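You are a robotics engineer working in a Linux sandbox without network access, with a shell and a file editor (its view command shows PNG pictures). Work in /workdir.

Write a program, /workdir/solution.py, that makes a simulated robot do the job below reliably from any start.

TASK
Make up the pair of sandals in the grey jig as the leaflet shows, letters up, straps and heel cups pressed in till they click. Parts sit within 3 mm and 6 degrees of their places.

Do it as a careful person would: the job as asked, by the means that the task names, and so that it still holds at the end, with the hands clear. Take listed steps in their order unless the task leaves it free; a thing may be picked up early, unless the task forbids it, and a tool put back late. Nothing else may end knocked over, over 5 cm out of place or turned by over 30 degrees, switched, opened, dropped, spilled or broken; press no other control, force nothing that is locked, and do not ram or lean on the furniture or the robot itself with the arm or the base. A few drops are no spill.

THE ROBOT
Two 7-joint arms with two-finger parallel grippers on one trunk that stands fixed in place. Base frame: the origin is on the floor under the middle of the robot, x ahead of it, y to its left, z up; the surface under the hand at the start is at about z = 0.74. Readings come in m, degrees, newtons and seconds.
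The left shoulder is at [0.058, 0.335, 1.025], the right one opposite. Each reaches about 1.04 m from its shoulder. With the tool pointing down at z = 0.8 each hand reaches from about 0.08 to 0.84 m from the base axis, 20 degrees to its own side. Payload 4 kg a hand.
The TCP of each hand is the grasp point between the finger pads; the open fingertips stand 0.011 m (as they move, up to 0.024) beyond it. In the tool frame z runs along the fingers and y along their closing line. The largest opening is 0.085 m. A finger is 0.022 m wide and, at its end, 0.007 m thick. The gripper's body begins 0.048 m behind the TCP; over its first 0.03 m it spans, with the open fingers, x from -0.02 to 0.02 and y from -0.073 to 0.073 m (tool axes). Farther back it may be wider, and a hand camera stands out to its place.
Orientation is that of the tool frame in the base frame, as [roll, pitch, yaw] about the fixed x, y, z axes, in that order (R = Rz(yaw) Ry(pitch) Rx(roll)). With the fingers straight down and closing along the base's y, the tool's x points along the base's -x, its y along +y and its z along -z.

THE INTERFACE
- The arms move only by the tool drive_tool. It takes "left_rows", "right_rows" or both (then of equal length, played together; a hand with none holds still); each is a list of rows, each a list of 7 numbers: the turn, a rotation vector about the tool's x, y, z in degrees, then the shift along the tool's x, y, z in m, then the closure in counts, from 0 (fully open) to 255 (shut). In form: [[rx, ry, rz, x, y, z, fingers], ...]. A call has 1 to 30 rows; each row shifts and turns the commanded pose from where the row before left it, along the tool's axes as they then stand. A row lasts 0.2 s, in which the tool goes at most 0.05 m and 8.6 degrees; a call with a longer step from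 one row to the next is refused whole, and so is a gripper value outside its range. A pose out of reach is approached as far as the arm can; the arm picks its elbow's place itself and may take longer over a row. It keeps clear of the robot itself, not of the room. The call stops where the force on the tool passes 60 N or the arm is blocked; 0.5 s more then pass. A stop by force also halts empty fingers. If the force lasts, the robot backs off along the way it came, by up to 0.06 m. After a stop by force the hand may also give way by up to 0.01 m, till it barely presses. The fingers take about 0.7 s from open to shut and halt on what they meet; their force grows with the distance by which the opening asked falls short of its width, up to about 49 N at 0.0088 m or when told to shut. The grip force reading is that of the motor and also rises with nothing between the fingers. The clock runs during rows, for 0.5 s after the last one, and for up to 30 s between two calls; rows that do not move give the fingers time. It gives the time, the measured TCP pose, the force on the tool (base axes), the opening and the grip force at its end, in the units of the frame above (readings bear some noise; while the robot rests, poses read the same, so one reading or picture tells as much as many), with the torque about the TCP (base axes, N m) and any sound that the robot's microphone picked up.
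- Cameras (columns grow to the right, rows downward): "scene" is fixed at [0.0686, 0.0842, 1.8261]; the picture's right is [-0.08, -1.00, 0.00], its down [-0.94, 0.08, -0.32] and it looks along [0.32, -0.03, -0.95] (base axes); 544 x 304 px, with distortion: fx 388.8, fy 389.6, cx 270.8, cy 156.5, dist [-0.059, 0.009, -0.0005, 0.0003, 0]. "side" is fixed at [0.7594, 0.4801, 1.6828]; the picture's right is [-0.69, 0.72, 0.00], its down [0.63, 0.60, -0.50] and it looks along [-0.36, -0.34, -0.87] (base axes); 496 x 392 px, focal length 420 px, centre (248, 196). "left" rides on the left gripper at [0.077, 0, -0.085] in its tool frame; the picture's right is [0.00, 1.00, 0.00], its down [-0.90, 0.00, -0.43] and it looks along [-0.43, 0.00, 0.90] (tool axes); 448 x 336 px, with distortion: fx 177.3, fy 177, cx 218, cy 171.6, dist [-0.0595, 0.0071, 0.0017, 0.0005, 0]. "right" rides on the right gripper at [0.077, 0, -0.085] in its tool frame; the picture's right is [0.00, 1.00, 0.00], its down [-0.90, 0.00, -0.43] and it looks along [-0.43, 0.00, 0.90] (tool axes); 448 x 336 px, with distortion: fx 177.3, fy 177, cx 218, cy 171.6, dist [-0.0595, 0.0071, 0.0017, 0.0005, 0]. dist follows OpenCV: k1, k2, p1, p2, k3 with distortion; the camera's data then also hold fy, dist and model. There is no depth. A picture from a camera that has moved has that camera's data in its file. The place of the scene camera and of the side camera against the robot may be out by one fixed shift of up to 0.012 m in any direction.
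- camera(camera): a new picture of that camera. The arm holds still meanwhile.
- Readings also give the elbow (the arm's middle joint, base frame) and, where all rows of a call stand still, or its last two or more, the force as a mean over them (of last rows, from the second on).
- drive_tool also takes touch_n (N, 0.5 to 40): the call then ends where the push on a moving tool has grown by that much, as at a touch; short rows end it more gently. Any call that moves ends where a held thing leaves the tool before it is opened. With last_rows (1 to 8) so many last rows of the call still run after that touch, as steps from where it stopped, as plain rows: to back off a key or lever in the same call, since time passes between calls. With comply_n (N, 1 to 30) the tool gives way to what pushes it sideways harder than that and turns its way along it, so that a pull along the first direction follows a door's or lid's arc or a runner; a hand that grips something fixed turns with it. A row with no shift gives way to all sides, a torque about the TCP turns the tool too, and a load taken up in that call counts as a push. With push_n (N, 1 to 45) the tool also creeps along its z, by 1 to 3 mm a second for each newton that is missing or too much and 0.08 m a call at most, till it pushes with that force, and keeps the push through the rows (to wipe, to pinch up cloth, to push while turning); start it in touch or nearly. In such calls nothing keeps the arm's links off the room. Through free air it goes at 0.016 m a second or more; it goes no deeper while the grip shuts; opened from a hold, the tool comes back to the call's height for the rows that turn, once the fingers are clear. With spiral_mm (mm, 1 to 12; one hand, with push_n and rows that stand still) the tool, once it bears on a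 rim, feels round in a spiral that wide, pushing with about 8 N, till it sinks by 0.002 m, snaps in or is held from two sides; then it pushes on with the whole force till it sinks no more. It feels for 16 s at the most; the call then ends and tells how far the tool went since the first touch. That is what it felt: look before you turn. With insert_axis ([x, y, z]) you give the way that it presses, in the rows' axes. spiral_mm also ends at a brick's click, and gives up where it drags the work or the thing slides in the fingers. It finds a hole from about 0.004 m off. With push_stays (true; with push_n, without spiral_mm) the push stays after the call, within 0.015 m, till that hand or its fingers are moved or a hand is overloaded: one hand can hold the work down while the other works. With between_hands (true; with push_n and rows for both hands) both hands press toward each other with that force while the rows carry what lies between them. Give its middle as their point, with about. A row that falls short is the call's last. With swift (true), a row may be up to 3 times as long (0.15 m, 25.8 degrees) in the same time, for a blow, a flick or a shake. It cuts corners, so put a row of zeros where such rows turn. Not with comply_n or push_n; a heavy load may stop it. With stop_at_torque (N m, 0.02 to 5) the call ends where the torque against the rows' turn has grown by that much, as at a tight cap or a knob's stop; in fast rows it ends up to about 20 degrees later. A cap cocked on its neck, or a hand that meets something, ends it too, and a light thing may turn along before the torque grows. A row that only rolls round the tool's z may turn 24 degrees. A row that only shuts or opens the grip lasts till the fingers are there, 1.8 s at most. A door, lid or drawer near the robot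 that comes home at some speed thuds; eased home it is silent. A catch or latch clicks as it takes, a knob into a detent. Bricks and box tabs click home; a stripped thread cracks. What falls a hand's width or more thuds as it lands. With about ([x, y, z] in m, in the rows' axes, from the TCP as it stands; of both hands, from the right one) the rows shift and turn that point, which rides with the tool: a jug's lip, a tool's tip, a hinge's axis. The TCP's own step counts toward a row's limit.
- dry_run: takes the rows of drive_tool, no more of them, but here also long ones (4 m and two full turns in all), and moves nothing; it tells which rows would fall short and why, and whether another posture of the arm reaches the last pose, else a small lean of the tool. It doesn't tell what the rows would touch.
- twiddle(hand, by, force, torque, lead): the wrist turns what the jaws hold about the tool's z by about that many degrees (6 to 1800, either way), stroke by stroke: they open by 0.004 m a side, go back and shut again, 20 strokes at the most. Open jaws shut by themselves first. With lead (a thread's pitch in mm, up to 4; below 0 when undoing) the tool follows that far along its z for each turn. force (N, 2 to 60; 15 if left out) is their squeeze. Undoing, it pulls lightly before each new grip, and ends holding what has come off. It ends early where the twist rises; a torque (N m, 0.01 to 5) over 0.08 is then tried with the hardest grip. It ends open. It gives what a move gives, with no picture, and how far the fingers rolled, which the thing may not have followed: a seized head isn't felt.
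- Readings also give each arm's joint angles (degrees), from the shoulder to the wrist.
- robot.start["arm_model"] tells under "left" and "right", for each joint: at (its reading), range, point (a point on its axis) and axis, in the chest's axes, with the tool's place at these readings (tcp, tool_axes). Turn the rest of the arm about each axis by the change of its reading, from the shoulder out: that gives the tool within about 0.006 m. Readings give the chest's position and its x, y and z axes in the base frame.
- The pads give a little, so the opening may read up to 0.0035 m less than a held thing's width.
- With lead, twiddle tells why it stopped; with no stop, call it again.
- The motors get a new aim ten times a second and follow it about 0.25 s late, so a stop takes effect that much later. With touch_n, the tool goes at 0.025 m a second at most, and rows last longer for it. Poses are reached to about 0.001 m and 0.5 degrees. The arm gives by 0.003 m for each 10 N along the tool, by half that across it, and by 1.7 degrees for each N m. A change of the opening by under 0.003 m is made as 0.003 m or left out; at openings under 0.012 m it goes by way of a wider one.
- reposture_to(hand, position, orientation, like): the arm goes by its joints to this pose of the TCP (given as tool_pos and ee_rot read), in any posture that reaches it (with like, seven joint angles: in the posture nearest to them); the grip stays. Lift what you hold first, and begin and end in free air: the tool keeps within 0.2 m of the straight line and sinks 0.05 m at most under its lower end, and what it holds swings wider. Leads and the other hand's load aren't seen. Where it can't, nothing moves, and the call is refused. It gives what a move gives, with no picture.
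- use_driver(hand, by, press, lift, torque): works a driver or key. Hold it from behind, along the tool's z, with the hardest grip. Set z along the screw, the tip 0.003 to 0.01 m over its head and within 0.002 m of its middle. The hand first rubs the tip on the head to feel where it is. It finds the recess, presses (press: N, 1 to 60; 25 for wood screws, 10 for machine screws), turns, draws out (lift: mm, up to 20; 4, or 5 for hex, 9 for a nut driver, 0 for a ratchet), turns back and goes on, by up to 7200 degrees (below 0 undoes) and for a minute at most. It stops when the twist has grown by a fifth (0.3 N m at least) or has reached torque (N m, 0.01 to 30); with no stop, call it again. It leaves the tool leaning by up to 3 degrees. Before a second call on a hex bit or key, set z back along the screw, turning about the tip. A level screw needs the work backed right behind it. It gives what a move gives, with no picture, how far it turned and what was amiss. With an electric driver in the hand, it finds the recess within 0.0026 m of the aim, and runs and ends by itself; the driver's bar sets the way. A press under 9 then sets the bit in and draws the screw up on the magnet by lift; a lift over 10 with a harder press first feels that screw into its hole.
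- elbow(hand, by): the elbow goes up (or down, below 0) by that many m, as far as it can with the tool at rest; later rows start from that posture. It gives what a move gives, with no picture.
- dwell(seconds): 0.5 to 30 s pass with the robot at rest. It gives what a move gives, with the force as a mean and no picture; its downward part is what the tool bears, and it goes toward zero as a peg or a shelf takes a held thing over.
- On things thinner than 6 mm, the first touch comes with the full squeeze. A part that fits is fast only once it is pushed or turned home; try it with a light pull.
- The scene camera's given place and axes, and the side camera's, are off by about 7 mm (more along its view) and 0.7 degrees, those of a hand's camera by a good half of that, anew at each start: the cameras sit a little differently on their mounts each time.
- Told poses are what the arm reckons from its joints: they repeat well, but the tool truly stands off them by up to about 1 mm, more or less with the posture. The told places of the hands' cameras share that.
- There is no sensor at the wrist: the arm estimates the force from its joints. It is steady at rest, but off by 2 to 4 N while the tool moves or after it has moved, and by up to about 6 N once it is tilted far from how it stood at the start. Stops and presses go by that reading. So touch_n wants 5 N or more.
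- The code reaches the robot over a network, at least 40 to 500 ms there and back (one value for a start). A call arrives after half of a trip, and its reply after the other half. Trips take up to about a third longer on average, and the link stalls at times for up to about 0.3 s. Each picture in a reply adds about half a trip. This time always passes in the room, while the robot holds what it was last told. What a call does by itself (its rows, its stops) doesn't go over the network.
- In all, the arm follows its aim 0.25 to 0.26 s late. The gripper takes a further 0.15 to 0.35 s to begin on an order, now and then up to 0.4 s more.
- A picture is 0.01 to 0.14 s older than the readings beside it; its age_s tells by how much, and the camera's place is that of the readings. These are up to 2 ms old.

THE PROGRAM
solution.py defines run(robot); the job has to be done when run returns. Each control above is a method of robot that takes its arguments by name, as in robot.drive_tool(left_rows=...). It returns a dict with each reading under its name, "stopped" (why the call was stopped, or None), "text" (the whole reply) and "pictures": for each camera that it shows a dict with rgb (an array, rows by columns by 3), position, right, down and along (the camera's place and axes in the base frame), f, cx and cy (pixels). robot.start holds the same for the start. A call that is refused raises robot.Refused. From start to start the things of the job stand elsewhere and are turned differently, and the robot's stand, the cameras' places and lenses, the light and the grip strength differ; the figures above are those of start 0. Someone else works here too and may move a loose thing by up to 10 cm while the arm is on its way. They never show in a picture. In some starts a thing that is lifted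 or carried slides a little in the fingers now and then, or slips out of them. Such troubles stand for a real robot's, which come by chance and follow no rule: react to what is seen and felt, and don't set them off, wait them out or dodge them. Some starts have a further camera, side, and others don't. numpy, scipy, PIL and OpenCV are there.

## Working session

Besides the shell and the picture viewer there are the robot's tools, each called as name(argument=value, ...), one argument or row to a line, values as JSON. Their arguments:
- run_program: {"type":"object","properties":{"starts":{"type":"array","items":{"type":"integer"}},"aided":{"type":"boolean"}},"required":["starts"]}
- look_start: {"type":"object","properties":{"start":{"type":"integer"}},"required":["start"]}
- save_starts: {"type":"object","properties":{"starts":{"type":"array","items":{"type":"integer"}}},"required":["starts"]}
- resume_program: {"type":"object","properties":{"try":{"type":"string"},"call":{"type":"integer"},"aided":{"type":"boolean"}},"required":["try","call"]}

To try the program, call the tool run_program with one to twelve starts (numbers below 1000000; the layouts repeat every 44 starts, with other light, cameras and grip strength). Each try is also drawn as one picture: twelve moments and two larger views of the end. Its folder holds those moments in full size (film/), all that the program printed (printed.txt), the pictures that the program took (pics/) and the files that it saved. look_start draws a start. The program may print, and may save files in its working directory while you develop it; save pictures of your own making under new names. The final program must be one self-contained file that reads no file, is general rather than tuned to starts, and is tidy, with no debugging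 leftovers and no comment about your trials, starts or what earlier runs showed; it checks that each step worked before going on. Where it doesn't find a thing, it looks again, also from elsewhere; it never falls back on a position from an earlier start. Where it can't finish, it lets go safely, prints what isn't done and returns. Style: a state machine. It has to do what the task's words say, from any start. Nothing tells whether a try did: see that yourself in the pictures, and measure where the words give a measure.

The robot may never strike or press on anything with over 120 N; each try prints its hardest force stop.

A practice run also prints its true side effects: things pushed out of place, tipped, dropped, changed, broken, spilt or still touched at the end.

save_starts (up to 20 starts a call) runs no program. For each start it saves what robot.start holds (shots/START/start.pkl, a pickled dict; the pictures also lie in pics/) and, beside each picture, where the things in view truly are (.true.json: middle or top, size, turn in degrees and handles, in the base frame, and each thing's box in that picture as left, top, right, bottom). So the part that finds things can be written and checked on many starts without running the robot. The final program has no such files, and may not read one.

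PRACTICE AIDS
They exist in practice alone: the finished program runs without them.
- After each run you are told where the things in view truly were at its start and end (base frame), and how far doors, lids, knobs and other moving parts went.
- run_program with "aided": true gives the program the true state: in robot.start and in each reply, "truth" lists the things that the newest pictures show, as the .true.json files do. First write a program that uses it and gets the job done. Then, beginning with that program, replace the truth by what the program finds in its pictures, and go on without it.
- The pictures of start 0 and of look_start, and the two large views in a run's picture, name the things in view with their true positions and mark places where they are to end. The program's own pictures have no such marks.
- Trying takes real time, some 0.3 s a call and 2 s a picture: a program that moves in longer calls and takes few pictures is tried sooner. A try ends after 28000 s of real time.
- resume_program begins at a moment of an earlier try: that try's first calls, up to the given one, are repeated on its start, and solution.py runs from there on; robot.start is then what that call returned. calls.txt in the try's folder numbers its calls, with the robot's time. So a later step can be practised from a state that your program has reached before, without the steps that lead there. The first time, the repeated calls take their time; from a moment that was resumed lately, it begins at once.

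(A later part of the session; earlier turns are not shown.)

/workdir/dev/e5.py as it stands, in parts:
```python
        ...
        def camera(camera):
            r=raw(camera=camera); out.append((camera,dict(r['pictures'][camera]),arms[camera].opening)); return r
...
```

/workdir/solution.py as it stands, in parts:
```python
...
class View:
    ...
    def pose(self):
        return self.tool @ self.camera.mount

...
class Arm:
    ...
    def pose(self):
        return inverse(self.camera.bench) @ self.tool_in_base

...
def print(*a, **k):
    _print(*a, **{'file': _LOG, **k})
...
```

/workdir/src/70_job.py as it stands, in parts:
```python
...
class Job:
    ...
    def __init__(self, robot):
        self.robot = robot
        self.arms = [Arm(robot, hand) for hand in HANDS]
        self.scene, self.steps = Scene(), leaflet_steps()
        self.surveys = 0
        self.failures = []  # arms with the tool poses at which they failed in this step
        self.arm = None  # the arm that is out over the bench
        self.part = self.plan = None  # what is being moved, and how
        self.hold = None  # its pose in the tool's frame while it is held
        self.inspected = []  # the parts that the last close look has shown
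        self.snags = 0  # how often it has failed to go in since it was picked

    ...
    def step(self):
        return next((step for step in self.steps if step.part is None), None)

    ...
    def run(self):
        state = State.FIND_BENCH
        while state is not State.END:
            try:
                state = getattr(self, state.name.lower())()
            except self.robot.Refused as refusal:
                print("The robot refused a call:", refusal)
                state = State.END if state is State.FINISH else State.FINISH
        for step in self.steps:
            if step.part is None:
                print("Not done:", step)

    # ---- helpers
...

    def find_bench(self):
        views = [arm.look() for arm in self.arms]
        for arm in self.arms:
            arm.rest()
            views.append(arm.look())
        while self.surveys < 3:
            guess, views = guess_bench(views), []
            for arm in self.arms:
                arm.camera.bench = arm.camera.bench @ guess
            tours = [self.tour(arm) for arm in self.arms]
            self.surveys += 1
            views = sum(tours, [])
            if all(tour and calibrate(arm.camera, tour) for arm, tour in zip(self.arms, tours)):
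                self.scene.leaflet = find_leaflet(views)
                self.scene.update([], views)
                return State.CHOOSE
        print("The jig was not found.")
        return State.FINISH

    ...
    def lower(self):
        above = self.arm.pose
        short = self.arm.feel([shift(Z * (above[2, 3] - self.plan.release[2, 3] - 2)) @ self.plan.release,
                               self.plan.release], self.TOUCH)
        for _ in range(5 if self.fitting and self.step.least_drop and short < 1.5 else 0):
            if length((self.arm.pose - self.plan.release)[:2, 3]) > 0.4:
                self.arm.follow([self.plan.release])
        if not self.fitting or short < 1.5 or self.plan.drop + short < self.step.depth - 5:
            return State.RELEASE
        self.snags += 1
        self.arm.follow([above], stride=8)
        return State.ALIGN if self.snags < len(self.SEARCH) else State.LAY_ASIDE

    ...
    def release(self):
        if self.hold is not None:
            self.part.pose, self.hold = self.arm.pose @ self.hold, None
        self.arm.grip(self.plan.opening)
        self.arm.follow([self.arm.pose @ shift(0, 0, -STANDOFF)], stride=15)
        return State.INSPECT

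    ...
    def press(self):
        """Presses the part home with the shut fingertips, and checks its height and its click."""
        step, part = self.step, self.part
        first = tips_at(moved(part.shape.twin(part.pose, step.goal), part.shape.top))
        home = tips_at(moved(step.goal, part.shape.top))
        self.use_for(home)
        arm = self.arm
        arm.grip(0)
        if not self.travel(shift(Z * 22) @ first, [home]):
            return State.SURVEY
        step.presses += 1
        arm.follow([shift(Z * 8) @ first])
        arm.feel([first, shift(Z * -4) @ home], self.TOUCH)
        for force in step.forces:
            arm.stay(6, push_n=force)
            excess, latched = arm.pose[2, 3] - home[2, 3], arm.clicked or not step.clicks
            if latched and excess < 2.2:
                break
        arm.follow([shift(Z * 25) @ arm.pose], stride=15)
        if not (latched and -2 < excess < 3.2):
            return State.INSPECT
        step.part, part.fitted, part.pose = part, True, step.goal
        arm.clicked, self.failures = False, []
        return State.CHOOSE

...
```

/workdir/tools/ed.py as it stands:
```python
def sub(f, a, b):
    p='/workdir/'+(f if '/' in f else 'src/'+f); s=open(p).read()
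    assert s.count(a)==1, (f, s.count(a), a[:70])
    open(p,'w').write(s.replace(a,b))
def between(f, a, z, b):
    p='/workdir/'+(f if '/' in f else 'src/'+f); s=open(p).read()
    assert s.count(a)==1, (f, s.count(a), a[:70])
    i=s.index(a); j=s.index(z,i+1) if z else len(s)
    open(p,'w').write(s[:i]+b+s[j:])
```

```bash
cd /workdir/tools; python3 - <<'EOF'
from ed import *
sub('70_job.py','''        for step in self.steps:
            if step.part is None:
                print("Not done:", step)
''','''        undone = [str(step) for step in self.steps if step.part is None]
        print(f"Not done: {', '.join(undone)}." if undone else "Both sandals are made up.")
''')
sub('70_job.py','''        if self.hold is not None:
            self.part.pose, self.hold = self.arm.pose @ self.hold, None
''','''        if self.hold is None:
            print(f"The {self.part.name} was not gripped.")
        else:
            if not self.arm.holds:
                print(f"The {self.part.name} slipped out of the fingers.")
            self.part.pose, self.hold = self.arm.pose @ self.hold, None
''')
sub('70_job.py','''        self.snags += 1
        held = [''','''        print(f"The {self.part.name} did not go into place and is laid aside.")
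        self.snags += 1
        held = [''')
sub('70_job.py','''            excess, latched = arm.pose[2, 3] - home[2, 3], arm.clicked or not step.clicks
''','''            excess = arm.pose[2, 3] - home[2, 3]
            latched = not step.clicks or any(either.clicked for either in self.arms)
''')
sub('70_job.py','''        arm.clicked, self.failures = False, []
''','''        self.failures = []
        for either in self.arms:
            either.clicked = False
''')
for name,doc in (('find_bench','Finds the jig, calibrates the cameras on it and takes stock of the parts.'),
                 ('survey','Looks over the whole bench again.'),
                 ('choose','Decides what the step at hand needs next.'),
                 ('pick','Grips the part, checks the width and lifts it.'),
                 ('carry','Takes the held part over its goal.'),
                 ('lower','Lowers the part by feel; where it snags, it is lifted for a slightly different aim.'),
                 ('release','Opens the fingers and draws them back.')):
    sub('70_job.py',f'    def {name}(self):\n',f'    def {name}(self):\n        """{doc}"""\n')
EOF
cd ..; cat src/*.py > solution.py; python3 -m py_compile solution.py; rm -rf __pycache__ dev/src_run035; cp -r src dev/src_run035
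awk 'length>120' solution.py; grep -n "open(\|pickle\|truth\|print(" solution.py; grep -n -i "trial\|earlier\|debug\|start [0-9]" solution.py; wc -l solution.py; md5sum solution.py; grep -n -B3 "^# -----" solution.py | head -40
```

```text
1491:                print("The robot refused a call:", refusal)
1494:        print(f"Not done: {', '.join(undone)}." if undone else "Both sandals are made up.")
1603:        print("The jig was not found.")
1749:        print(f"The {self.part.name} did not go into place and is laid aside.")
1768:            print(f"The {self.part.name} was not gripped.")
1771:                print(f"The {self.part.name} slipped out of the fingers.")
1825 solution.py
cc59dfdd588b6356d5a431f7295f2fce  solution.py
24-AHEAD = np.array([530.0, 0.0, 740.0])  # the work surface in front of the robot, in its base frame
25-
26-
27:# ---------------------------------------------------------------- geometry
--
129-    return ((enter < leave) & (leave > 0) & (enter < 1)).any(axis=1)
130-
131-
132:# ---------------------------------------------------------------- shapes of the things
--
430-    return Shape([corners(limits) for limits in gripper_boxes(opening)[:2]], marks=np.vstack(marks))
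431-
432-
433:# ---------------------------------------------------------------- pictures
--
736-    return True
737-
738-
739:# ---------------------------------------------------------------- finding things
--
852-    return poses
853-
854-
855:# ---------------------------------------------------------------- what is where
--
997-            self.search(name, views)
998-
999-
1000:# ---------------------------------------------------------------- the arms
--
1152-            self.drive([row(ORIGIN, stage) for stage in [*stages] + [opening] * (2 if opening > self.opening else 4)])
1153-
1154-
1155:# ---------------------------------------------------------------- planning
--
1395-        yield [shift(Z * max(0, cruise - pose[2, 3])) @ pose for pose in poses] + [end]
1396-
1397-
1398:# ---------------------------------------------------------------- the job
```

run_program(
  starts=[1034,2047,3060,4080,5099,6112,7127,8143,9159,10177,11193,12216],
)

```text
start 1034: the program ran to its end; ended at 1136 s after 888 calls; force stops 0; side effects: none; picture: runs/035_start1034/film.png
truly, at the start (base frame, m): left sandal outsole middle [0.585, 0.1, 0.77], turned 0.0 degrees; left sandal midsole middle [0.585, 0.202, 0.763], turned 0.0 degrees; left sandal footbed middle [0.585, 0.304, 0.764], turned 0.0 degrees; orange heel cushion middle [0.416, 0.373, 0.745], turned -168.0 degrees; right sandal outsole middle [0.585, -0.28, 0.77], turned 0.0 degrees; right sandal midsole middle [0.585, -0.382, 0.763], turned 0.0 degrees; right sandal footbed middle [0.585, -0.484, 0.764], turned 0.0 degrees; orange heel cushion middle [0.359, -0.546, 0.745], turned -22.0 degrees; red strap middle [0.679, -0.087, 0.747], turned 166.0 degrees; yellow strap middle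 [0.603, 0.386, 0.747], turned 93.0 degrees; blue strap middle [0.423, 0.188, 0.775], turned -90.0 degrees; green heel cup middle [0.423, 0.255, 0.768], turned -90.0 degrees; red strap middle [0.394, -0.128, 0.747], turned -31.0 degrees; yellow strap middle [0.423, -0.321, 0.77], turned -90.0 degrees; blue strap middle [0.423, -0.372, 0.775], turned -90.0 degrees; green heel cup middle [0.423, -0.435, 0.768], turned -90.0 degrees
truly, at the end (base frame, m): left sandal outsole middle [0.536, -0.028, 0.762], turned 0.0 degrees; left sandal midsole middle [0.536, -0.028, 0.761], turned 0.0 degrees; left sandal footbed middle [0.536, -0.028, 0.768], turned 0.0 degrees; orange heel cushion middle [0.473, -0.029, 0.769], turned -178.0 degrees; right sandal outsole middle [0.536, -0.152, 0.762], turned 0.0 degrees; right sandal midsole middle [0.536, -0.152, 0.761], turned 0.0 degrees; right sandal footbed middle [0.536, -0.152, 0.768], turned 0.0 degrees; orange heel cushion middle [0.472, -0.152, 0.769], turned 37.0 degrees; red strap middle [0.582, -0.028, 0.776], turned -180.0 degrees; yellow strap middle [0.549, -0.028, 0.781], turned -180.0 degrees; blue strap middle [0.516, -0.028, 0.785], turned -1.0 degrees; green heel cup middle [0.472, -0.028, 0.778], turned 1.0 degrees; red strap middle [0.582, -0.152, 0.776], turned 179.0 degrees; yellow strap middle [0.549, -0.152, 0.781], turned 179.0 degrees; blue strap middle [0.516, -0.152, 0.785], turned 180.0 degrees; green heel cup middle [0.472, -0.152, 0.778], turned 0.0 degrees
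Both sandals are made up.

start 2047: the program ran to its end; ended at 1402 s after 1015 calls; force stops 0; side effects: none; picture: runs/035_start2047/film.png
truly, at the start (base frame, m): left sandal outsole middle [0.485, 0.15, 0.77], turned 0.0 degrees; left sandal midsole middle [0.485, 0.252, 0.763], turned 0.0 degrees; left sandal footbed middle [0.475, 0.356, 0.764], turned 3.0 degrees; orange heel cushion middle [0.32, 0.425, 0.745], turned 6.0 degrees; right sandal outsole middle [0.485, -0.23, 0.77], turned 0.0 degrees; right sandal midsole middle [0.484, -0.335, 0.763], turned 6.0 degrees; right sandal footbed middle [0.485, -0.434, 0.764], turned 0.0 degrees; orange heel cushion middle [0.359, -0.496, 0.745], turned 21.0 degrees; red strap middle [0.549, 0.087, 0.747], turned -178.0 degrees; yellow strap middle [0.29, 0.081, 0.747], turned 86.0 degrees; blue strap middle [0.323, 0.238, 0.775], turned -90.0 degrees; green heel cup middle [0.323, 0.305, 0.768], turned -90.0 degrees; red strap middle [0.264, -0.069, 0.747], turned -71.0 degrees; yellow strap middle [0.323, -0.271, 0.77], turned -90.0 degrees; blue strap middle [0.323, -0.322, 0.775], turned -90.0 degrees; green heel cup middle [0.323, -0.385, 0.768], turned -90.0 degrees
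truly, at the end (base frame, m): left sandal outsole middle [0.436, 0.022, 0.762], turned 0.0 degrees; left sandal midsole middle [0.436, 0.022, 0.761], turned 0.0 degrees; left sandal footbed middle [0.436, 0.022, 0.768], turned 0.0 degrees; orange heel cushion middle [0.373, 0.022, 0.769], turned -20.0 degrees; right sandal outsole middle [0.436, -0.102, 0.762], turned 0.0 degrees; right sandal midsole middle [0.436, -0.102, 0.761], turned 0.0 degrees; right sandal footbed middle [0.436, -0.102, 0.768], turned 0.0 degrees; orange heel cushion middle [0.373, -0.102, 0.769], turned 61.0 degrees; red strap middle [0.482, 0.022, 0.776], turned 180.0 degrees; yellow strap middle [0.449, 0.022, 0.781], turned -179.0 degrees; blue strap middle [0.416, 0.022, 0.785], turned 1.0 degrees; green heel cup middle [0.372, 0.022, 0.778], turned -1.0 degrees; red strap middle [0.482, -0.101, 0.776], turned -180.0 degrees; yellow strap middle [0.449, -0.102, 0.781], turned 180.0 degrees; blue strap middle [0.416, -0.102, 0.785], turned 180.0 degrees; green heel cup middle [0.372, -0.102, 0.778], turned 0.0 degrees
Both sandals are made up.

start 3060: the program ran to its end; ended at 1218 s after 928 calls; force stops 0; side effects: none; picture: runs/035_start3060/film.png
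truly, at the start (base frame, m): left sandal outsole middle [0.635, 0.3, 0.77], turned 0.0 degrees; left sandal midsole middle [0.628, 0.405, 0.763], turned -7.0 degrees; left sandal footbed middle [0.635, 0.504, 0.764], turned 0.0 degrees; orange heel cushion middle [0.601, 0.568, 0.745], turned -21.0 degrees; right sandal outsole middle [0.635, -0.08, 0.77], turned 0.0 degrees; right sandal midsole middle [0.635, -0.182, 0.763], turned 0.0 degrees; right sandal footbed middle [0.63, -0.271, 0.764], turned 1.0 degrees; orange heel cushion middle [0.596, 0.039, 0.757], turned -20.0 degrees; red strap middle [0.43, 0.013, 0.747], turned -49.0 degrees; yellow strap middle [0.483, 0.208, 0.759], turned -50.0 degrees; blue strap middle [0.473, 0.388, 0.775], turned -90.0 degrees; green heel cup middle [0.473, 0.455, 0.768], turned -90.0 degrees; red strap middle [0.473, -0.071, 0.766], turned -90.0 degrees; yellow strap middle [0.473, -0.121, 0.77], turned -90.0 degrees; blue strap middle [0.473, -0.172, 0.775], turned -90.0 degrees; green heel cup middle [0.473, -0.235, 0.768], turned -90.0 degrees
truly, at the end (base frame, m): left sandal outsole middle [0.585, 0.172, 0.762], turned 0.0 degrees; left sandal midsole middle [0.585, 0.172, 0.761], turned 0.0 degrees; left sandal footbed middle [0.585, 0.172, 0.768], turned 0.0 degrees; orange heel cushion middle [0.521, 0.172, 0.769], turned -60.0 degrees; right sandal outsole middle [0.585, 0.048, 0.762], turned 0.0 degrees; right sandal midsole middle [0.585, 0.047, 0.761], turned 0.0 degrees; right sandal footbed middle [0.585, 0.048, 0.768], turned 0.0 degrees; orange heel cushion middle [0.522, 0.047, 0.769], turned -16.0 degrees; red strap middle [0.631, 0.173, 0.776], turned -180.0 degrees; yellow strap middle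 [0.598, 0.172, 0.781], turned 1.0 degrees; blue strap middle [0.565, 0.172, 0.785], turned 1.0 degrees; green heel cup middle [0.521, 0.172, 0.778], turned 0.0 degrees; red strap middle [0.631, 0.048, 0.776], turned -180.0 degrees; yellow strap middle [0.598, 0.048, 0.781], turned -180.0 degrees; blue strap middle [0.565, 0.048, 0.785], turned 179.0 degrees; green heel cup middle [0.521, 0.047, 0.779], turned 0.0 degrees
Both sandals are made up.

start 4080: the program ran to its end; ended at 1144 s after 898 calls; force stops 0; side effects: none; picture: runs/035_start4080/film.png
truly, at the start (base frame, m): left sandal outsole middle [0.535, 0.3, 0.77], turned 0.0 degrees; left sandal midsole middle [0.535, 0.402, 0.763], turned 0.0 degrees; left sandal footbed middle [0.532, 0.497, 0.764], turned 3.0 degrees; orange heel cushion middle [0.428, 0.573, 0.745], turned -38.0 degrees; right sandal outsole middle [0.535, -0.08, 0.77], turned 0.0 degrees; right sandal midsole middle [0.535, -0.182, 0.763], turned 0.0 degrees; right sandal footbed middle [0.535, -0.284, 0.764], turned 0.0 degrees; orange heel cushion middle [0.361, -0.056, 0.76], turned -84.0 degrees; red strap middle [0.373, 0.289, 0.766], turned -90.0 degrees; yellow strap middle [0.339, 0.155, 0.75], turned 174.0 degrees; blue strap middle [0.373, 0.388, 0.775], turned -90.0 degrees; green heel cup middle [0.373, 0.455, 0.768], turned -90.0 degrees; red strap middle [0.341, 0.011, 0.747], turned -6.0 degrees; yellow strap middle [0.328, 0.072, 0.747], turned -154.0 degrees; blue strap middle [0.373, -0.172, 0.775], turned -90.0 degrees; green heel cup middle [0.373, -0.235, 0.768], turned -90.0 degrees
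truly, at the end (base frame, m): left sandal outsole middle [0.485, 0.173, 0.762], turned 0.0 degrees; left sandal midsole middle [0.486, 0.173, 0.761], turned 0.0 degrees; left sandal footbed middle [0.486, 0.173, 0.768], turned 0.0 degrees; orange heel cushion middle [0.423, 0.172, 0.769], turned -90.0 degrees; right sandal outsole middle [0.485, 0.048, 0.762], turned 0.0 degrees; right sandal midsole middle [0.485, 0.048, 0.761], turned 0.0 degrees; right sandal footbed middle [0.485, 0.048, 0.768], turned 0.0 degrees; orange heel cushion middle [0.422, 0.049, 0.769], turned -104.0 degrees; red strap middle [0.531, 0.172, 0.776], turned 0.0 degrees; yellow strap middle [0.498, 0.173, 0.781], turned 180.0 degrees; blue strap middle [0.465, 0.173, 0.785], turned 0.0 degrees; green heel cup middle [0.421, 0.173, 0.778], turned 0.0 degrees; red strap middle [0.531, 0.048, 0.776], turned 180.0 degrees; yellow strap middle [0.498, 0.048, 0.781], turned 180.0 degrees; blue strap middle [0.465, 0.049, 0.785], turned -180.0 degrees; green heel cup middle [0.421, 0.049, 0.778], turned -1.0 degrees
Both sandals are made up.

start 5099: the program ran to its end; ended at 1041 s after 875 calls; force stops 0; side effects: none; picture: runs/035_start5099/film.png
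truly, at the start (base frame, m): left sandal outsole middle [0.635, 0.1, 0.77], turned 0.0 degrees; left sandal midsole middle [0.633, 0.195, 0.763], turned 0.0 degrees; left sandal footbed middle [0.635, 0.304, 0.764], turned 0.0 degrees; orange heel cushion middle [0.499, 0.378, 0.745], turned -58.0 degrees; right sandal outsole middle [0.635, -0.28, 0.77], turned 0.0 degrees; right sandal midsole middle [0.626, -0.369, 0.763], turned -2.0 degrees; right sandal footbed middle [0.635, -0.484, 0.764], turned 0.0 degrees; orange heel cushion middle [0.416, -0.543, 0.745], turned 170.0 degrees; red strap middle [0.445, -0.036, 0.747], turned -23.0 degrees; yellow strap middle [0.417, 0.358, 0.747], turned -70.0 degrees; blue strap middle [0.473, 0.188, 0.775], turned -90.0 degrees; green heel cup middle [0.473, 0.255, 0.768], turned -90.0 degrees; red strap middle [0.437, -0.298, 0.764], turned -147.0 degrees; yellow strap middle [0.404, -0.171, 0.747], turned 176.0 degrees; blue strap middle [0.473, -0.372, 0.775], turned -90.0 degrees; green heel cup middle [0.473, -0.435, 0.768], turned -90.0 degrees
truly, at the end (base frame, m): left sandal outsole middle [0.586, -0.028, 0.762], turned 0.0 degrees; left sandal midsole middle [0.586, -0.028, 0.761], turned 0.0 degrees; left sandal footbed middle [0.586, -0.028, 0.768], turned 0.0 degrees; orange heel cushion middle [0.523, -0.029, 0.769], turned -74.0 degrees; right sandal outsole middle [0.586, -0.152, 0.762], turned 0.0 degrees; right sandal midsole middle [0.586, -0.152, 0.761], turned 0.0 degrees; right sandal footbed middle [0.586, -0.152, 0.768], turned 0.0 degrees; orange heel cushion middle [0.523, -0.152, 0.769], turned -154.0 degrees; red strap middle [0.632, -0.028, 0.776], turned -180.0 degrees; yellow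 strap middle [0.599, -0.028, 0.781], turned 180.0 degrees; blue strap middle [0.566, -0.028, 0.785], turned 0.0 degrees; green heel cup middle [0.522, -0.028, 0.778], turned 0.0 degrees; red strap middle [0.632, -0.152, 0.776], turned 179.0 degrees; yellow strap middle [0.599, -0.152, 0.781], turned 180.0 degrees; blue strap middle [0.566, -0.152, 0.785], turned 180.0 degrees; green heel cup middle [0.522, -0.152, 0.778], turned -1.0 degrees
Both sandals are made up.

start 6112: the program ran to its end; ended at 1081 s after 903 calls; force stops 0; side effects: none; picture: runs/035_start6112/film.png
truly, at the start (base frame, m): left sandal outsole middle [0.685, 0.2, 0.77], turned 0.0 degrees; left sandal midsole middle [0.685, 0.288, 0.763], turned 0.0 degrees; left sandal footbed middle [0.683, 0.391, 0.763], turned -1.0 degrees; orange heel cushion middle [0.528, 0.41, 0.76], turned 163.0 degrees; right sandal outsole middle [0.685, -0.18, 0.77], turned 0.0 degrees; right sandal midsole middle [0.684, -0.281, 0.763], turned -6.0 degrees; right sandal footbed middle [0.684, -0.38, 0.764], turned -2.0 degrees; orange heel cushion middle [0.582, -0.017, 0.759], turned -88.0 degrees; red strap middle [0.514, 0.484, 0.747], turned 163.0 degrees; yellow strap middle [0.549, 0.161, 0.756], turned 118.0 degrees; blue strap middle [0.523, 0.288, 0.775], turned -90.0 degrees; green heel cup middle [0.523, 0.355, 0.768], turned -90.0 degrees; red strap middle [0.466, -0.156, 0.747], turned -25.0 degrees; yellow strap middle [0.493, -0.026, 0.747], turned -102.0 degrees; blue strap middle [0.523, -0.272, 0.775], turned -90.0 degrees; green heel cup middle [0.523, -0.335, 0.768], turned -90.0 degrees
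truly, at the end (base frame, m): left sandal outsole middle [0.636, 0.073, 0.762], turned 0.0 degrees; left sandal midsole middle [0.636, 0.073, 0.761], turned 0.0 degrees; left sandal footbed middle [0.636, 0.073, 0.768], turned 0.0 degrees; orange heel cushion middle [0.573, 0.074, 0.769], turned 142.0 degrees; right sandal outsole middle [0.636, -0.052, 0.762], turned 0.0 degrees; right sandal midsole middle [0.636, -0.053, 0.761], turned 0.0 degrees; right sandal footbed middle [0.636, -0.052, 0.768], turned 0.0 degrees; orange heel cushion middle [0.573, -0.052, 0.769], turned -86.0 degrees; red strap middle [0.682, 0.072, 0.776], turned 179.0 degrees; yellow strap middle [0.649, 0.073, 0.781], turned 0.0 degrees; blue strap middle [0.616, 0.073, 0.785], turned -1.0 degrees; green heel cup middle [0.572, 0.073, 0.778], turned 0.0 degrees; red strap middle [0.682, -0.052, 0.776], turned 180.0 degrees; yellow strap middle [0.649, -0.052, 0.781], turned 180.0 degrees; blue strap middle [0.616, -0.052, 0.785], turned -180.0 degrees; green heel cup middle [0.572, -0.052, 0.778], turned -1.0 degrees
Both sandals are made up.

start 7127: the program ran to its end; ended at 1131 s after 958 calls; force stops 0; side effects: none; picture: runs/035_start7127/film.png
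truly, at the start (base frame, m): left sandal outsole middle [0.535, 0.15, 0.77], turned 0.0 degrees; left sandal midsole middle [0.535, 0.252, 0.763], turned 0.0 degrees; left sandal footbed middle [0.534, 0.338, 0.762], turned -1.0 degrees; orange heel cushion middle [0.503, -0.014, 0.757], turned -69.0 degrees; right sandal outsole middle [0.535, -0.23, 0.77], turned 0.0 degrees; right sandal midsole middle [0.535, -0.332, 0.763], turned 0.0 degrees; right sandal footbed middle [0.535, -0.434, 0.764], turned 0.0 degrees; orange heel cushion middle [0.313, -0.488, 0.745], turned -19.0 degrees; red strap middle [0.341, -0.055, 0.747], turned -68.0 degrees; yellow strap middle [0.355, 0.044, 0.753], turned -180.0 degrees; blue strap middle [0.373, 0.238, 0.775], turned -90.0 degrees; green heel cup middle [0.373, 0.305, 0.768], turned -90.0 degrees; red strap middle [0.639, -0.54, 0.747], turned 55.0 degrees; yellow strap middle [0.334, -0.146, 0.747], turned -42.0 degrees; blue strap middle [0.373, -0.322, 0.775], turned -90.0 degrees; green heel cup middle [0.373, -0.385, 0.768], turned -90.0 degrees
truly, at the end (base frame, m): left sandal outsole middle [0.486, 0.023, 0.762], turned 0.0 degrees; left sandal midsole middle [0.486, 0.023, 0.761], turned 0.0 degrees; left sandal footbed middle [0.486, 0.023, 0.768], turned 0.0 degrees; orange heel cushion middle [0.423, 0.022, 0.769], turned -81.0 degrees; right sandal outsole middle [0.486, -0.103, 0.762], turned 0.0 degrees; right sandal midsole middle [0.486, -0.103, 0.761], turned 0.0 degrees; right sandal footbed middle [0.486, -0.103, 0.768], turned 0.0 degrees; orange heel cushion middle [0.423, -0.102, 0.769], turned 11.0 degrees; red strap middle [0.532, 0.023, 0.776], turned -179.0 degrees; yellow strap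 middle [0.499, 0.023, 0.781], turned -180.0 degrees; blue strap middle [0.466, 0.023, 0.785], turned 1.0 degrees; green heel cup middle [0.422, 0.023, 0.778], turned 0.0 degrees; red strap middle [0.532, -0.102, 0.776], turned -180.0 degrees; yellow strap middle [0.499, -0.102, 0.781], turned -180.0 degrees; blue strap middle [0.466, -0.103, 0.785], turned -180.0 degrees; green heel cup middle [0.422, -0.103, 0.778], turned 0.0 degrees
The cushion was not gripped.
Both sandals are made up.

start 8143: the program ran to its end; ended at 1254 s after 993 calls; force stops 0; side effects: none; picture: runs/035_start8143/film.png
truly, at the start (base frame, m): left sandal outsole middle [0.535, 0.2, 0.77], turned 0.0 degrees; left sandal midsole middle [0.535, 0.302, 0.763], turned 0.0 degrees; left sandal footbed middle [0.528, 0.403, 0.764], turned 1.0 degrees; orange heel cushion middle [0.376, 0.23, 0.76], turned -36.0 degrees; right sandal outsole middle [0.535, -0.18, 0.77], turned 0.0 degrees; right sandal midsole middle [0.535, -0.282, 0.763], turned 0.0 degrees; right sandal footbed middle [0.535, -0.384, 0.764], turned 0.0 degrees; orange heel cushion middle [0.351, -0.445, 0.745], turned -27.0 degrees; red strap middle [0.416, 0.491, 0.747], turned -27.0 degrees; yellow strap middle [0.335, 0.136, 0.747], turned 46.0 degrees; blue strap middle [0.373, 0.288, 0.775], turned -90.0 degrees; green heel cup middle [0.373, 0.355, 0.768], turned -90.0 degrees; red strap middle [0.328, -0.041, 0.747], turned -27.0 degrees; yellow strap middle [0.334, -0.116, 0.747], turned -118.0 degrees; blue strap middle [0.373, -0.272, 0.775], turned -90.0 degrees; green heel cup middle [0.373, -0.335, 0.768], turned -90.0 degrees
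truly, at the end (base frame, m): left sandal outsole middle [0.485, 0.073, 0.762], turned 0.0 degrees; left sandal midsole middle [0.485, 0.073, 0.761], turned 0.0 degrees; left sandal footbed middle [0.485, 0.073, 0.768], turned 0.0 degrees; orange heel cushion middle [0.421, 0.073, 0.769], turned -18.0 degrees; right sandal outsole middle [0.486, -0.053, 0.762], turned 0.0 degrees; right sandal midsole middle [0.486, -0.053, 0.761], turned 0.0 degrees; right sandal footbed middle [0.486, -0.053, 0.768], turned 0.0 degrees; orange heel cushion middle [0.423, -0.052, 0.769], turned 14.0 degrees; red strap middle [0.531, 0.073, 0.776], turned -180.0 degrees; yellow strap middle [0.498, 0.073, 0.781], turned 180.0 degrees; blue strap middle [0.465, 0.073, 0.785], turned 0.0 degrees; green heel cup middle [0.421, 0.073, 0.778], turned 1.0 degrees; red strap middle [0.532, -0.052, 0.776], turned 180.0 degrees; yellow strap middle [0.499, -0.052, 0.781], turned -180.0 degrees; blue strap middle [0.466, -0.053, 0.785], turned -180.0 degrees; green heel cup middle [0.422, -0.053, 0.778], turned -1.0 degrees
The right midsole slipped out of the fingers.
Both sandals are made up.

start 9159: the program ran to its end; ended at 1091 s after 855 calls; force stops 0; side effects: none; picture: runs/035_start9159/film.png
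truly, at the start (base frame, m): left sandal outsole middle [0.685, 0.2, 0.77], turned 0.0 degrees; left sandal midsole middle [0.685, 0.302, 0.763], turned 0.0 degrees; left sandal footbed middle [0.676, 0.404, 0.764], turned -4.0 degrees; orange heel cushion middle [0.463, 0.165, 0.745], turned 134.0 degrees; right sandal outsole middle [0.685, -0.18, 0.77], turned 0.0 degrees; right sandal midsole middle [0.683, -0.279, 0.763], turned 3.0 degrees; right sandal footbed middle [0.68, -0.381, 0.764], turned -3.0 degrees; orange heel cushion middle [0.516, -0.232, 0.76], turned -11.0 degrees; red strap middle [0.463, -0.097, 0.747], turned -102.0 degrees; yellow strap middle [0.475, 0.003, 0.747], turned -119.0 degrees; blue strap middle [0.523, 0.288, 0.775], turned -90.0 degrees; green heel cup middle [0.523, 0.355, 0.768], turned -90.0 degrees; red strap middle [0.523, -0.171, 0.766], turned -90.0 degrees; yellow strap middle [0.455, -0.189, 0.747], turned -174.0 degrees; blue strap middle [0.523, -0.272, 0.775], turned -90.0 degrees; green heel cup middle [0.523, -0.335, 0.768], turned -90.0 degrees
truly, at the end (base frame, m): left sandal outsole middle [0.636, 0.072, 0.762], turned 0.0 degrees; left sandal midsole middle [0.636, 0.072, 0.761], turned 0.0 degrees; left sandal footbed middle [0.636, 0.072, 0.768], turned 0.0 degrees; orange heel cushion middle [0.573, 0.071, 0.769], turned 151.0 degrees; right sandal outsole middle [0.635, -0.052, 0.762], turned 0.0 degrees; right sandal midsole middle [0.635, -0.052, 0.761], turned 0.0 degrees; right sandal footbed middle [0.635, -0.052, 0.768], turned 0.0 degrees; orange heel cushion middle [0.572, -0.05, 0.769], turned -9.0 degrees; red strap middle [0.682, 0.072, 0.776], turned -180.0 degrees; yellow strap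 middle [0.649, 0.072, 0.781], turned 180.0 degrees; blue strap middle [0.616, 0.072, 0.785], turned 0.0 degrees; green heel cup middle [0.572, 0.072, 0.778], turned 0.0 degrees; red strap middle [0.681, -0.052, 0.776], turned 179.0 degrees; yellow strap middle [0.648, -0.052, 0.781], turned 179.0 degrees; blue strap middle [0.615, -0.051, 0.785], turned 180.0 degrees; green heel cup middle [0.571, -0.051, 0.778], turned -1.0 degrees
Both sandals are made up.

start 10177: the program ran to its end; ended at 1119 s after 1006 calls; force stops 0; side effects: none; picture: runs/035_start10177/film.png
truly, at the start (base frame, m): left sandal outsole middle [0.635, 0.2, 0.77], turned 0.0 degrees; left sandal midsole middle [0.631, 0.294, 0.763], turned -4.0 degrees; left sandal footbed middle [0.632, 0.399, 0.764], turned 7.0 degrees; orange heel cushion middle [0.421, 0.377, 0.745], turned 123.0 degrees; right sandal outsole middle [0.635, -0.18, 0.77], turned 0.0 degrees; right sandal midsole middle [0.631, -0.272, 0.763], turned -3.0 degrees; right sandal footbed middle [0.635, -0.384, 0.764], turned 0.0 degrees; orange heel cushion middle [0.487, -0.392, 0.76], turned 147.0 degrees; red strap middle [0.412, 0.056, 0.747], turned 129.0 degrees; yellow strap middle [0.412, 0.438, 0.747], turned -151.0 degrees; blue strap middle [0.473, 0.288, 0.775], turned -90.0 degrees; green heel cup middle [0.473, 0.355, 0.768], turned -90.0 degrees; red strap middle [0.403, -0.351, 0.747], turned 164.0 degrees; yellow strap middle [0.473, -0.221, 0.77], turned -90.0 degrees; blue strap middle [0.473, -0.272, 0.775], turned -90.0 degrees; green heel cup middle [0.473, -0.335, 0.768], turned -90.0 degrees
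truly, at the end (base frame, m): left sandal outsole middle [0.586, 0.072, 0.762], turned 0.0 degrees; left sandal midsole middle [0.586, 0.072, 0.761], turned 0.0 degrees; left sandal footbed middle [0.586, 0.072, 0.768], turned 0.0 degrees; orange heel cushion middle [0.522, 0.072, 0.769], turned 117.0 degrees; right sandal outsole middle [0.586, -0.052, 0.762], turned 0.0 degrees; right sandal midsole middle [0.586, -0.052, 0.761], turned 0.0 degrees; right sandal footbed middle [0.586, -0.052, 0.768], turned 0.0 degrees; orange heel cushion middle [0.523, -0.051, 0.769], turned 174.0 degrees; red strap middle [0.632, 0.072, 0.776], turned -179.0 degrees; yellow strap middle [0.599, 0.072, 0.781], turned -180.0 degrees; blue strap middle [0.566, 0.072, 0.785], turned 0.0 degrees; green heel cup middle [0.522, 0.072, 0.778], turned 1.0 degrees; red strap middle [0.632, -0.051, 0.776], turned -180.0 degrees; yellow strap middle [0.599, -0.051, 0.781], turned 180.0 degrees; blue strap middle [0.566, -0.052, 0.785], turned 179.0 degrees; green heel cup middle [0.522, -0.052, 0.778], turned 0.0 degrees
The yellow strap did not go into place and is laid aside.
Both sandals are made up.

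start 11193: the program ran to its end; ended at 1237 s after 974 calls; force stops 0; side effects: none; picture: runs/035_start11193/film.png
truly, at the start (base frame, m): left sandal outsole middle [0.535, 0.3, 0.77], turned 0.0 degrees; left sandal midsole middle [0.535, 0.402, 0.763], turned 0.0 degrees; left sandal footbed middle [0.535, 0.504, 0.764], turned 0.0 degrees; orange heel cushion middle [0.315, 0.561, 0.745], turned -62.0 degrees; right sandal outsole middle [0.535, -0.08, 0.77], turned 0.0 degrees; right sandal midsole middle [0.535, -0.182, 0.763], turned 0.0 degrees; right sandal footbed middle [0.535, -0.284, 0.764], turned 0.0 degrees; orange heel cushion middle [0.322, -0.237, 0.749], turned -7.0 degrees; red strap middle [0.429, 0.266, 0.747], turned -136.0 degrees; yellow strap middle [0.413, 0.567, 0.747], turned 26.0 degrees; blue strap middle [0.373, 0.388, 0.775], turned -90.0 degrees; green heel cup middle [0.34, 0.242, 0.764], turned -53.0 degrees; red strap middle [0.336, -0.006, 0.747], turned -71.0 degrees; yellow strap middle [0.353, -0.324, 0.757], turned -120.0 degrees; blue strap middle [0.373, -0.172, 0.775], turned -90.0 degrees; green heel cup middle [0.373, -0.235, 0.768], turned -90.0 degrees
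truly, at the end (base frame, m): left sandal outsole middle [0.486, 0.173, 0.762], turned 0.0 degrees; left sandal midsole middle [0.486, 0.172, 0.761], turned 0.0 degrees; left sandal footbed middle [0.486, 0.172, 0.768], turned 0.0 degrees; orange heel cushion middle [0.423, 0.172, 0.769], turned -96.0 degrees; right sandal outsole middle [0.484, 0.048, 0.762], turned 1.0 degrees; right sandal midsole middle [0.485, 0.048, 0.761], turned 0.0 degrees; right sandal footbed middle [0.484, 0.048, 0.768], turned 0.0 degrees; orange heel cushion middle [0.421, 0.048, 0.769], turned -15.0 degrees; red strap middle [0.532, 0.172, 0.776], turned 180.0 degrees; yellow strap middle [0.499, 0.172, 0.781], turned 180.0 degrees; blue strap middle [0.466, 0.172, 0.785], turned -1.0 degrees; green heel cup middle [0.422, 0.172, 0.778], turned -1.0 degrees; red strap middle [0.53, 0.048, 0.776], turned 1.0 degrees; yellow strap middle [0.497, 0.048, 0.781], turned -179.0 degrees; blue strap middle [0.464, 0.048, 0.785], turned -179.0 degrees; green heel cup middle [0.42, 0.047, 0.778], turned 0.0 degrees
Both sandals are made up.

start 12216: the program ran to its end; ended at 1263 s after 967 calls; force stops 0; side effects: none; picture: runs/035_start12216/film.png
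truly, at the start (base frame, m): left sandal outsole middle [0.685, 0.1, 0.77], turned 0.0 degrees; left sandal midsole middle [0.685, 0.202, 0.763], turned 0.0 degrees; left sandal footbed middle [0.685, 0.304, 0.764], turned 0.0 degrees; orange heel cushion middle [0.471, 0.286, 0.745], turned -119.0 degrees; right sandal outsole middle [0.685, -0.28, 0.77], turned 0.0 degrees; right sandal midsole middle [0.685, -0.382, 0.763], turned 0.0 degrees; right sandal footbed middle [0.684, -0.476, 0.764], turned 4.0 degrees; orange heel cushion middle [0.568, -0.276, 0.751], turned 82.0 degrees; red strap middle [0.517, -0.029, 0.756], turned 9.0 degrees; yellow strap middle [0.738, 0.389, 0.747], turned -29.0 degrees; blue strap middle [0.523, 0.188, 0.775], turned -90.0 degrees; green heel cup middle [0.571, 0.387, 0.764], turned 38.0 degrees; red strap middle [0.476, -0.258, 0.753], turned 162.0 degrees; yellow strap middle [0.482, -0.203, 0.747], turned -14.0 degrees; blue strap middle [0.523, -0.372, 0.775], turned -90.0 degrees; green heel cup middle [0.523, -0.435, 0.768], turned -90.0 degrees
truly, at the end (base frame, m): left sandal outsole middle [0.636, -0.028, 0.762], turned 1.0 degrees; left sandal midsole middle [0.636, -0.028, 0.761], turned 1.0 degrees; left sandal footbed middle [0.636, -0.028, 0.768], turned 0.0 degrees; orange heel cushion middle [0.573, -0.028, 0.769], turned -121.0 degrees; right sandal outsole middle [0.636, -0.151, 0.762], turned 0.0 degrees; right sandal midsole middle [0.636, -0.151, 0.761], turned 0.0 degrees; right sandal footbed middle [0.636, -0.151, 0.768], turned 0.0 degrees; orange heel cushion middle [0.572, -0.151, 0.769], turned -118.0 degrees; red strap middle [0.682, -0.027, 0.776], turned 0.0 degrees; yellow strap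 middle [0.649, -0.028, 0.781], turned -179.0 degrees; blue strap middle [0.616, -0.028, 0.785], turned 0.0 degrees; green heel cup middle [0.572, -0.029, 0.778], turned 1.0 degrees; red strap middle [0.682, -0.151, 0.776], turned 180.0 degrees; yellow strap middle [0.649, -0.151, 0.781], turned -180.0 degrees; blue strap middle [0.616, -0.151, 0.785], turned 179.0 degrees; green heel cup middle [0.572, -0.151, 0.778], turned 0.0 degrees
Both sandals are made up.
```

```bash
cd /workdir; ls runs/035_start3060; tail -14 runs/035_start3060/calls.txt; ls runs/035_start3060/film; cp solution.py dev/final_solution.py; grep -h -B3 -A1 "snap" runs/034_start4[456]/log.txt | grep -A1 "\[-8[3-6]" | grep snap | cut -c1-130
```

```text
calls.txt
film
film.png
pics
printed.txt
solution.py
915 1197.2 s dry_run
916 1198.8 s drive_tool
917 1199.0 s camera
918 1202.3 s drive_tool
919 1202.6 s dry_run
920 1204.0 s drive_tool
921 1204.9 s drive_tool
922 1206.2 s drive_tool
923 1207.8 s drive_tool
924 1209.8 s drive_tool
925 1210.9 s drive_tool
926 1211.2 s dry_run
927 1215.9 s drive_tool
928 1217.4 s reposture_to
00_0s.png
01_45s.png
02_111s.png
03_156s.png
04_220s.png
05_308s.png
06_385s.png
07_533s.png
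08_732s.png
09_905s.png
10_1064s.png
11_1218s.png
     #940 1226s l dr6 {'push_n': 34} [-83.7  61.7  85. ] t0 h0 w0.0 g30 F[-8.  4. 35.] j7 -63  heard: snap
     #991 1295s r dr6 {'push_n': 34} [-84.5 -60.2  85.2] t0 h-0 w0.0 g30 F[-8. -7. 35.] j7 -70  heard: snap
     #866 1071s l dr6 {'push_n': 34} [-84.4  62.2  85.3] t1 h0 w0.0 g35 F[-8.  7. 34.] j7 -65  heard: snap
     #917 1136s r dr6 {'push_n': 34} [-85.4 -61.6  84.3] t0 h0 w0.0 g35 F[-8. -3. 35.] j7 -54  heard: snap
     #954 1071s l dr6 {'push_n': 22} [-84.6  63.   85.6] t0 h-0 w0.0 g30 F[-4.  1. 22.] j7 -60  heard: snap
     #1004 1128s r dr6 {'push_n': 22} [-84.4 -61.8  84.9] t0 h-0 w0.0 g30 F[-6. -5. 21.] j7 -66  heard: snap
```

View /workdir/runs/035_start3060/film.png

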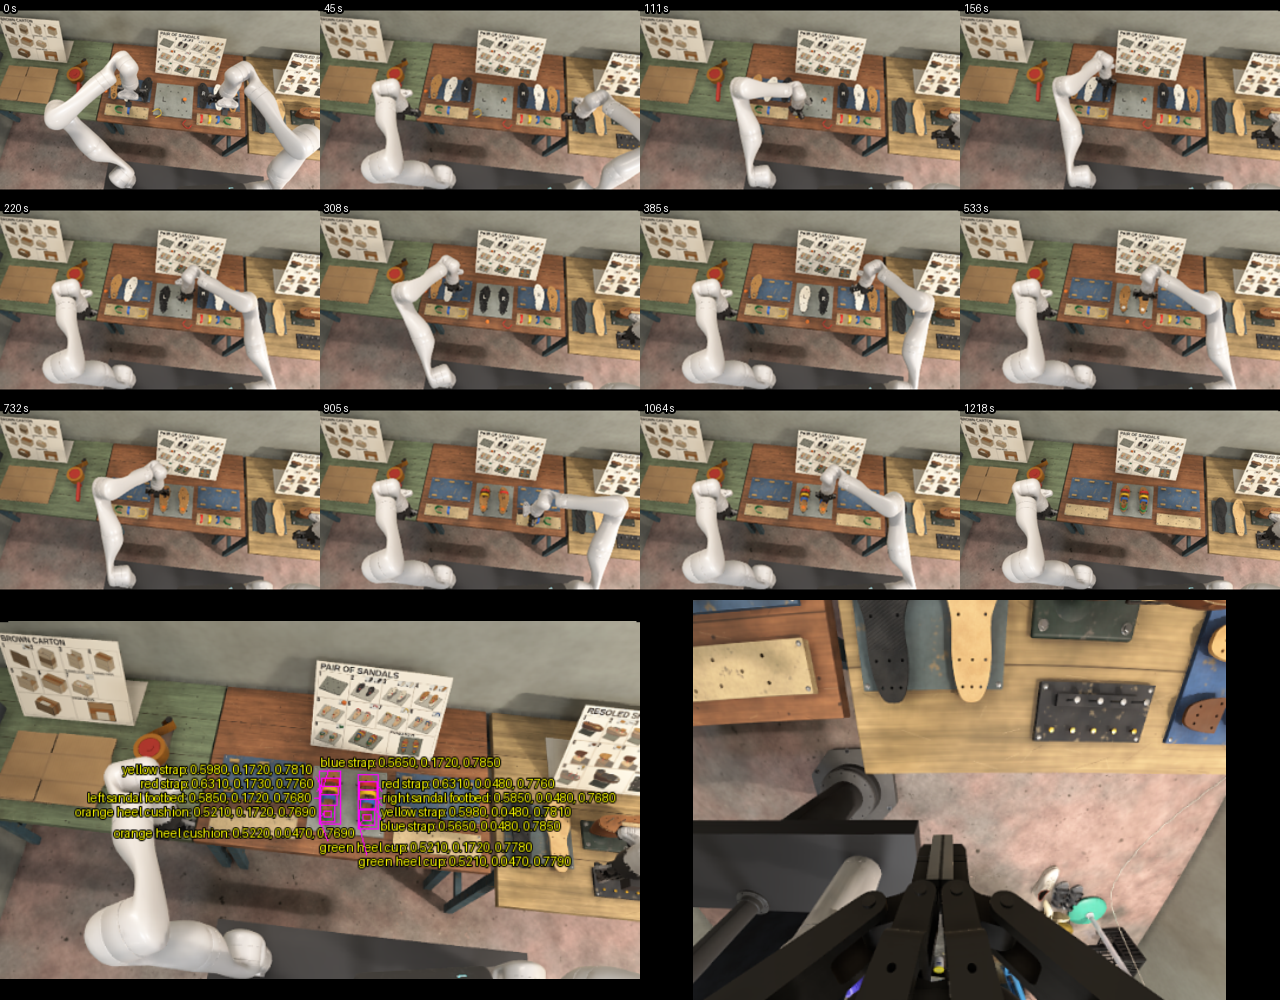

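```bash
cd /workdir; cat > solution.py <<'EOF'
def run(robot):
    def show(tag, r):
        print(tag, r["right_tool_pos"], r["right_contact_force"], [l for l in r["text"].split("\n") if "heard" in l])
    def cups():
        T = robot.camera(camera="right").get("truth"); T = T if isinstance(T, list) else sum(T.values(), [])
        print([{k: t[k] for k in t if k not in ("box", "name")} for t in T if "cup" in t["name"]])
    still = [[0, 0, 0, 0, 0, 0, 255]] * 6
    show("start", robot.start)
    show("lift", robot.drive_tool(right_rows=[[0, 0, 0, 0, 0, -0.006, 255]] * 2)); cups()
    show("touch", robot.drive_tool(right_rows=[[0, 0, 0, 0, 0, 0.002, 255]] * 6, touch_n=8))
    for f in (34, 45):
        show(f, robot.drive_tool(right_rows=still, push_n=f))
    show("lift", robot.drive_tool(right_rows=[[0, 0, 0, 0, 0, -0.015, 255]] * 4)); cups()
EOF
```

```text
(no output)
```

resume_program(
  try="035_start3060",
  call=924,
  aided=true,
)

```text
start 3060: the program ran to its end; ended at 1219 s after 7 calls; force stops 0; side effects: none; picture: runs/036_start3060/film.png
truly, at the start (base frame, m): left sandal outsole middle [0.635, 0.3, 0.77], turned 0.0 degrees; left sandal midsole middle [0.628, 0.405, 0.763], turned -7.0 degrees; left sandal footbed middle [0.635, 0.504, 0.764], turned 0.0 degrees; orange heel cushion middle [0.601, 0.568, 0.745], turned -21.0 degrees; right sandal outsole middle [0.635, -0.08, 0.77], turned 0.0 degrees; right sandal midsole middle [0.635, -0.182, 0.763], turned 0.0 degrees; right sandal footbed middle [0.63, -0.271, 0.764], turned 1.0 degrees; orange heel cushion middle [0.596, 0.039, 0.757], turned -20.0 degrees; red strap middle [0.43, 0.013, 0.747], turned -49.0 degrees; yellow strap middle [0.483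, 0.208, 0.759], turned -50.0 degrees; blue strap middle [0.473, 0.388, 0.775], turned -90.0 degrees; green heel cup middle [0.473, 0.455, 0.768], turned -90.0 degrees; red strap middle [0.473, -0.071, 0.766], turned -90.0 degrees; yellow strap middle [0.473, -0.121, 0.77], turned -90.0 degrees; blue strap middle [0.473, -0.172, 0.775], turned -90.0 degrees; green heel cup middle [0.473, -0.235, 0.768], turned -90.0 degrees
truly, at the end (base frame, m): left sandal outsole middle [0.585, 0.172, 0.762], turned 0.0 degrees; left sandal midsole middle [0.585, 0.172, 0.761], turned 0.0 degrees; left sandal footbed middle [0.585, 0.172, 0.768], turned 0.0 degrees; orange heel cushion middle [0.521, 0.172, 0.769], turned -60.0 degrees; right sandal outsole middle [0.585, 0.048, 0.762], turned 0.0 degrees; right sandal midsole middle [0.585, 0.048, 0.761], turned 0.0 degrees; right sandal footbed middle [0.585, 0.048, 0.768], turned 0.0 degrees; orange heel cushion middle [0.522, 0.047, 0.769], turned -16.0 degrees; red strap middle [0.631, 0.173, 0.776], turned -180.0 degrees; yellow strap middle [0.598, 0.172, 0.781], turned 1.0 degrees; blue strap middle [0.565, 0.172, 0.785], turned 1.0 degrees; green heel cup middle [0.521, 0.172, 0.778], turned 0.0 degrees; red strap middle [0.631, 0.048, 0.776], turned 180.0 degrees; yellow strap middle [0.598, 0.048, 0.781], turned -180.0 degrees; blue strap middle [0.565, 0.048, 0.785], turned 179.0 degrees; green heel cup middle [0.521, 0.047, 0.778], turned -1.0 degrees
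start [0.5004, 0.0475, 0.8265] [-5.2, -6.0, 24.1] ['heard: snap']
lift [0.5014, 0.047, 0.8263] [0.4, 3.4, 3.5] []
[{'centre': [0.521, 0.172, 0.778], 'size': [0.049, 0.045, 0.048], 'yaw': 0.0, 'tilt': 0, 'foot_top_z': [0.754, 0.802]}, {'centre': [0.521, 0.047, 0.778], 'size': [0.049, 0.045, 0.048], 'yaw': -1.0, 'tilt': 0, 'foot_top_z': [0.754, 0.802]}]
touch [0.5013, 0.0471, 0.8264] [0.3, 2.0, 0.5] []
34 [0.5012, 0.0472, 0.8262] [-7.7, -5.8, 34.7] []
45 [0.5012, 0.0474, 0.8261] [-10.0, -8.4, 44.4] []
lift [0.5015, 0.0461, 0.8573] [0.9, 0.3, -0.3] []
[{'centre': [0.521, 0.172, 0.778], 'size': [0.049, 0.045, 0.048], 'yaw': 0.0, 'tilt': 0, 'foot_top_z': [0.754, 0.802]}, {'centre': [0.521, 0.047, 0.778], 'size': [0.049, 0.045, 0.048], 'yaw': -1.0, 'tilt': 0, 'foot_top_z': [0.754, 0.802]}]
```

```bash
cd /workdir; cp dev/final_solution.py solution.py; md5sum solution.py runs/035_start3060/solution.py
```

```text
cc59dfdd588b6356d5a431f7295f2fce  solution.py
cc59dfdd588b6356d5a431f7295f2fce  runs/035_start3060/solution.py
```

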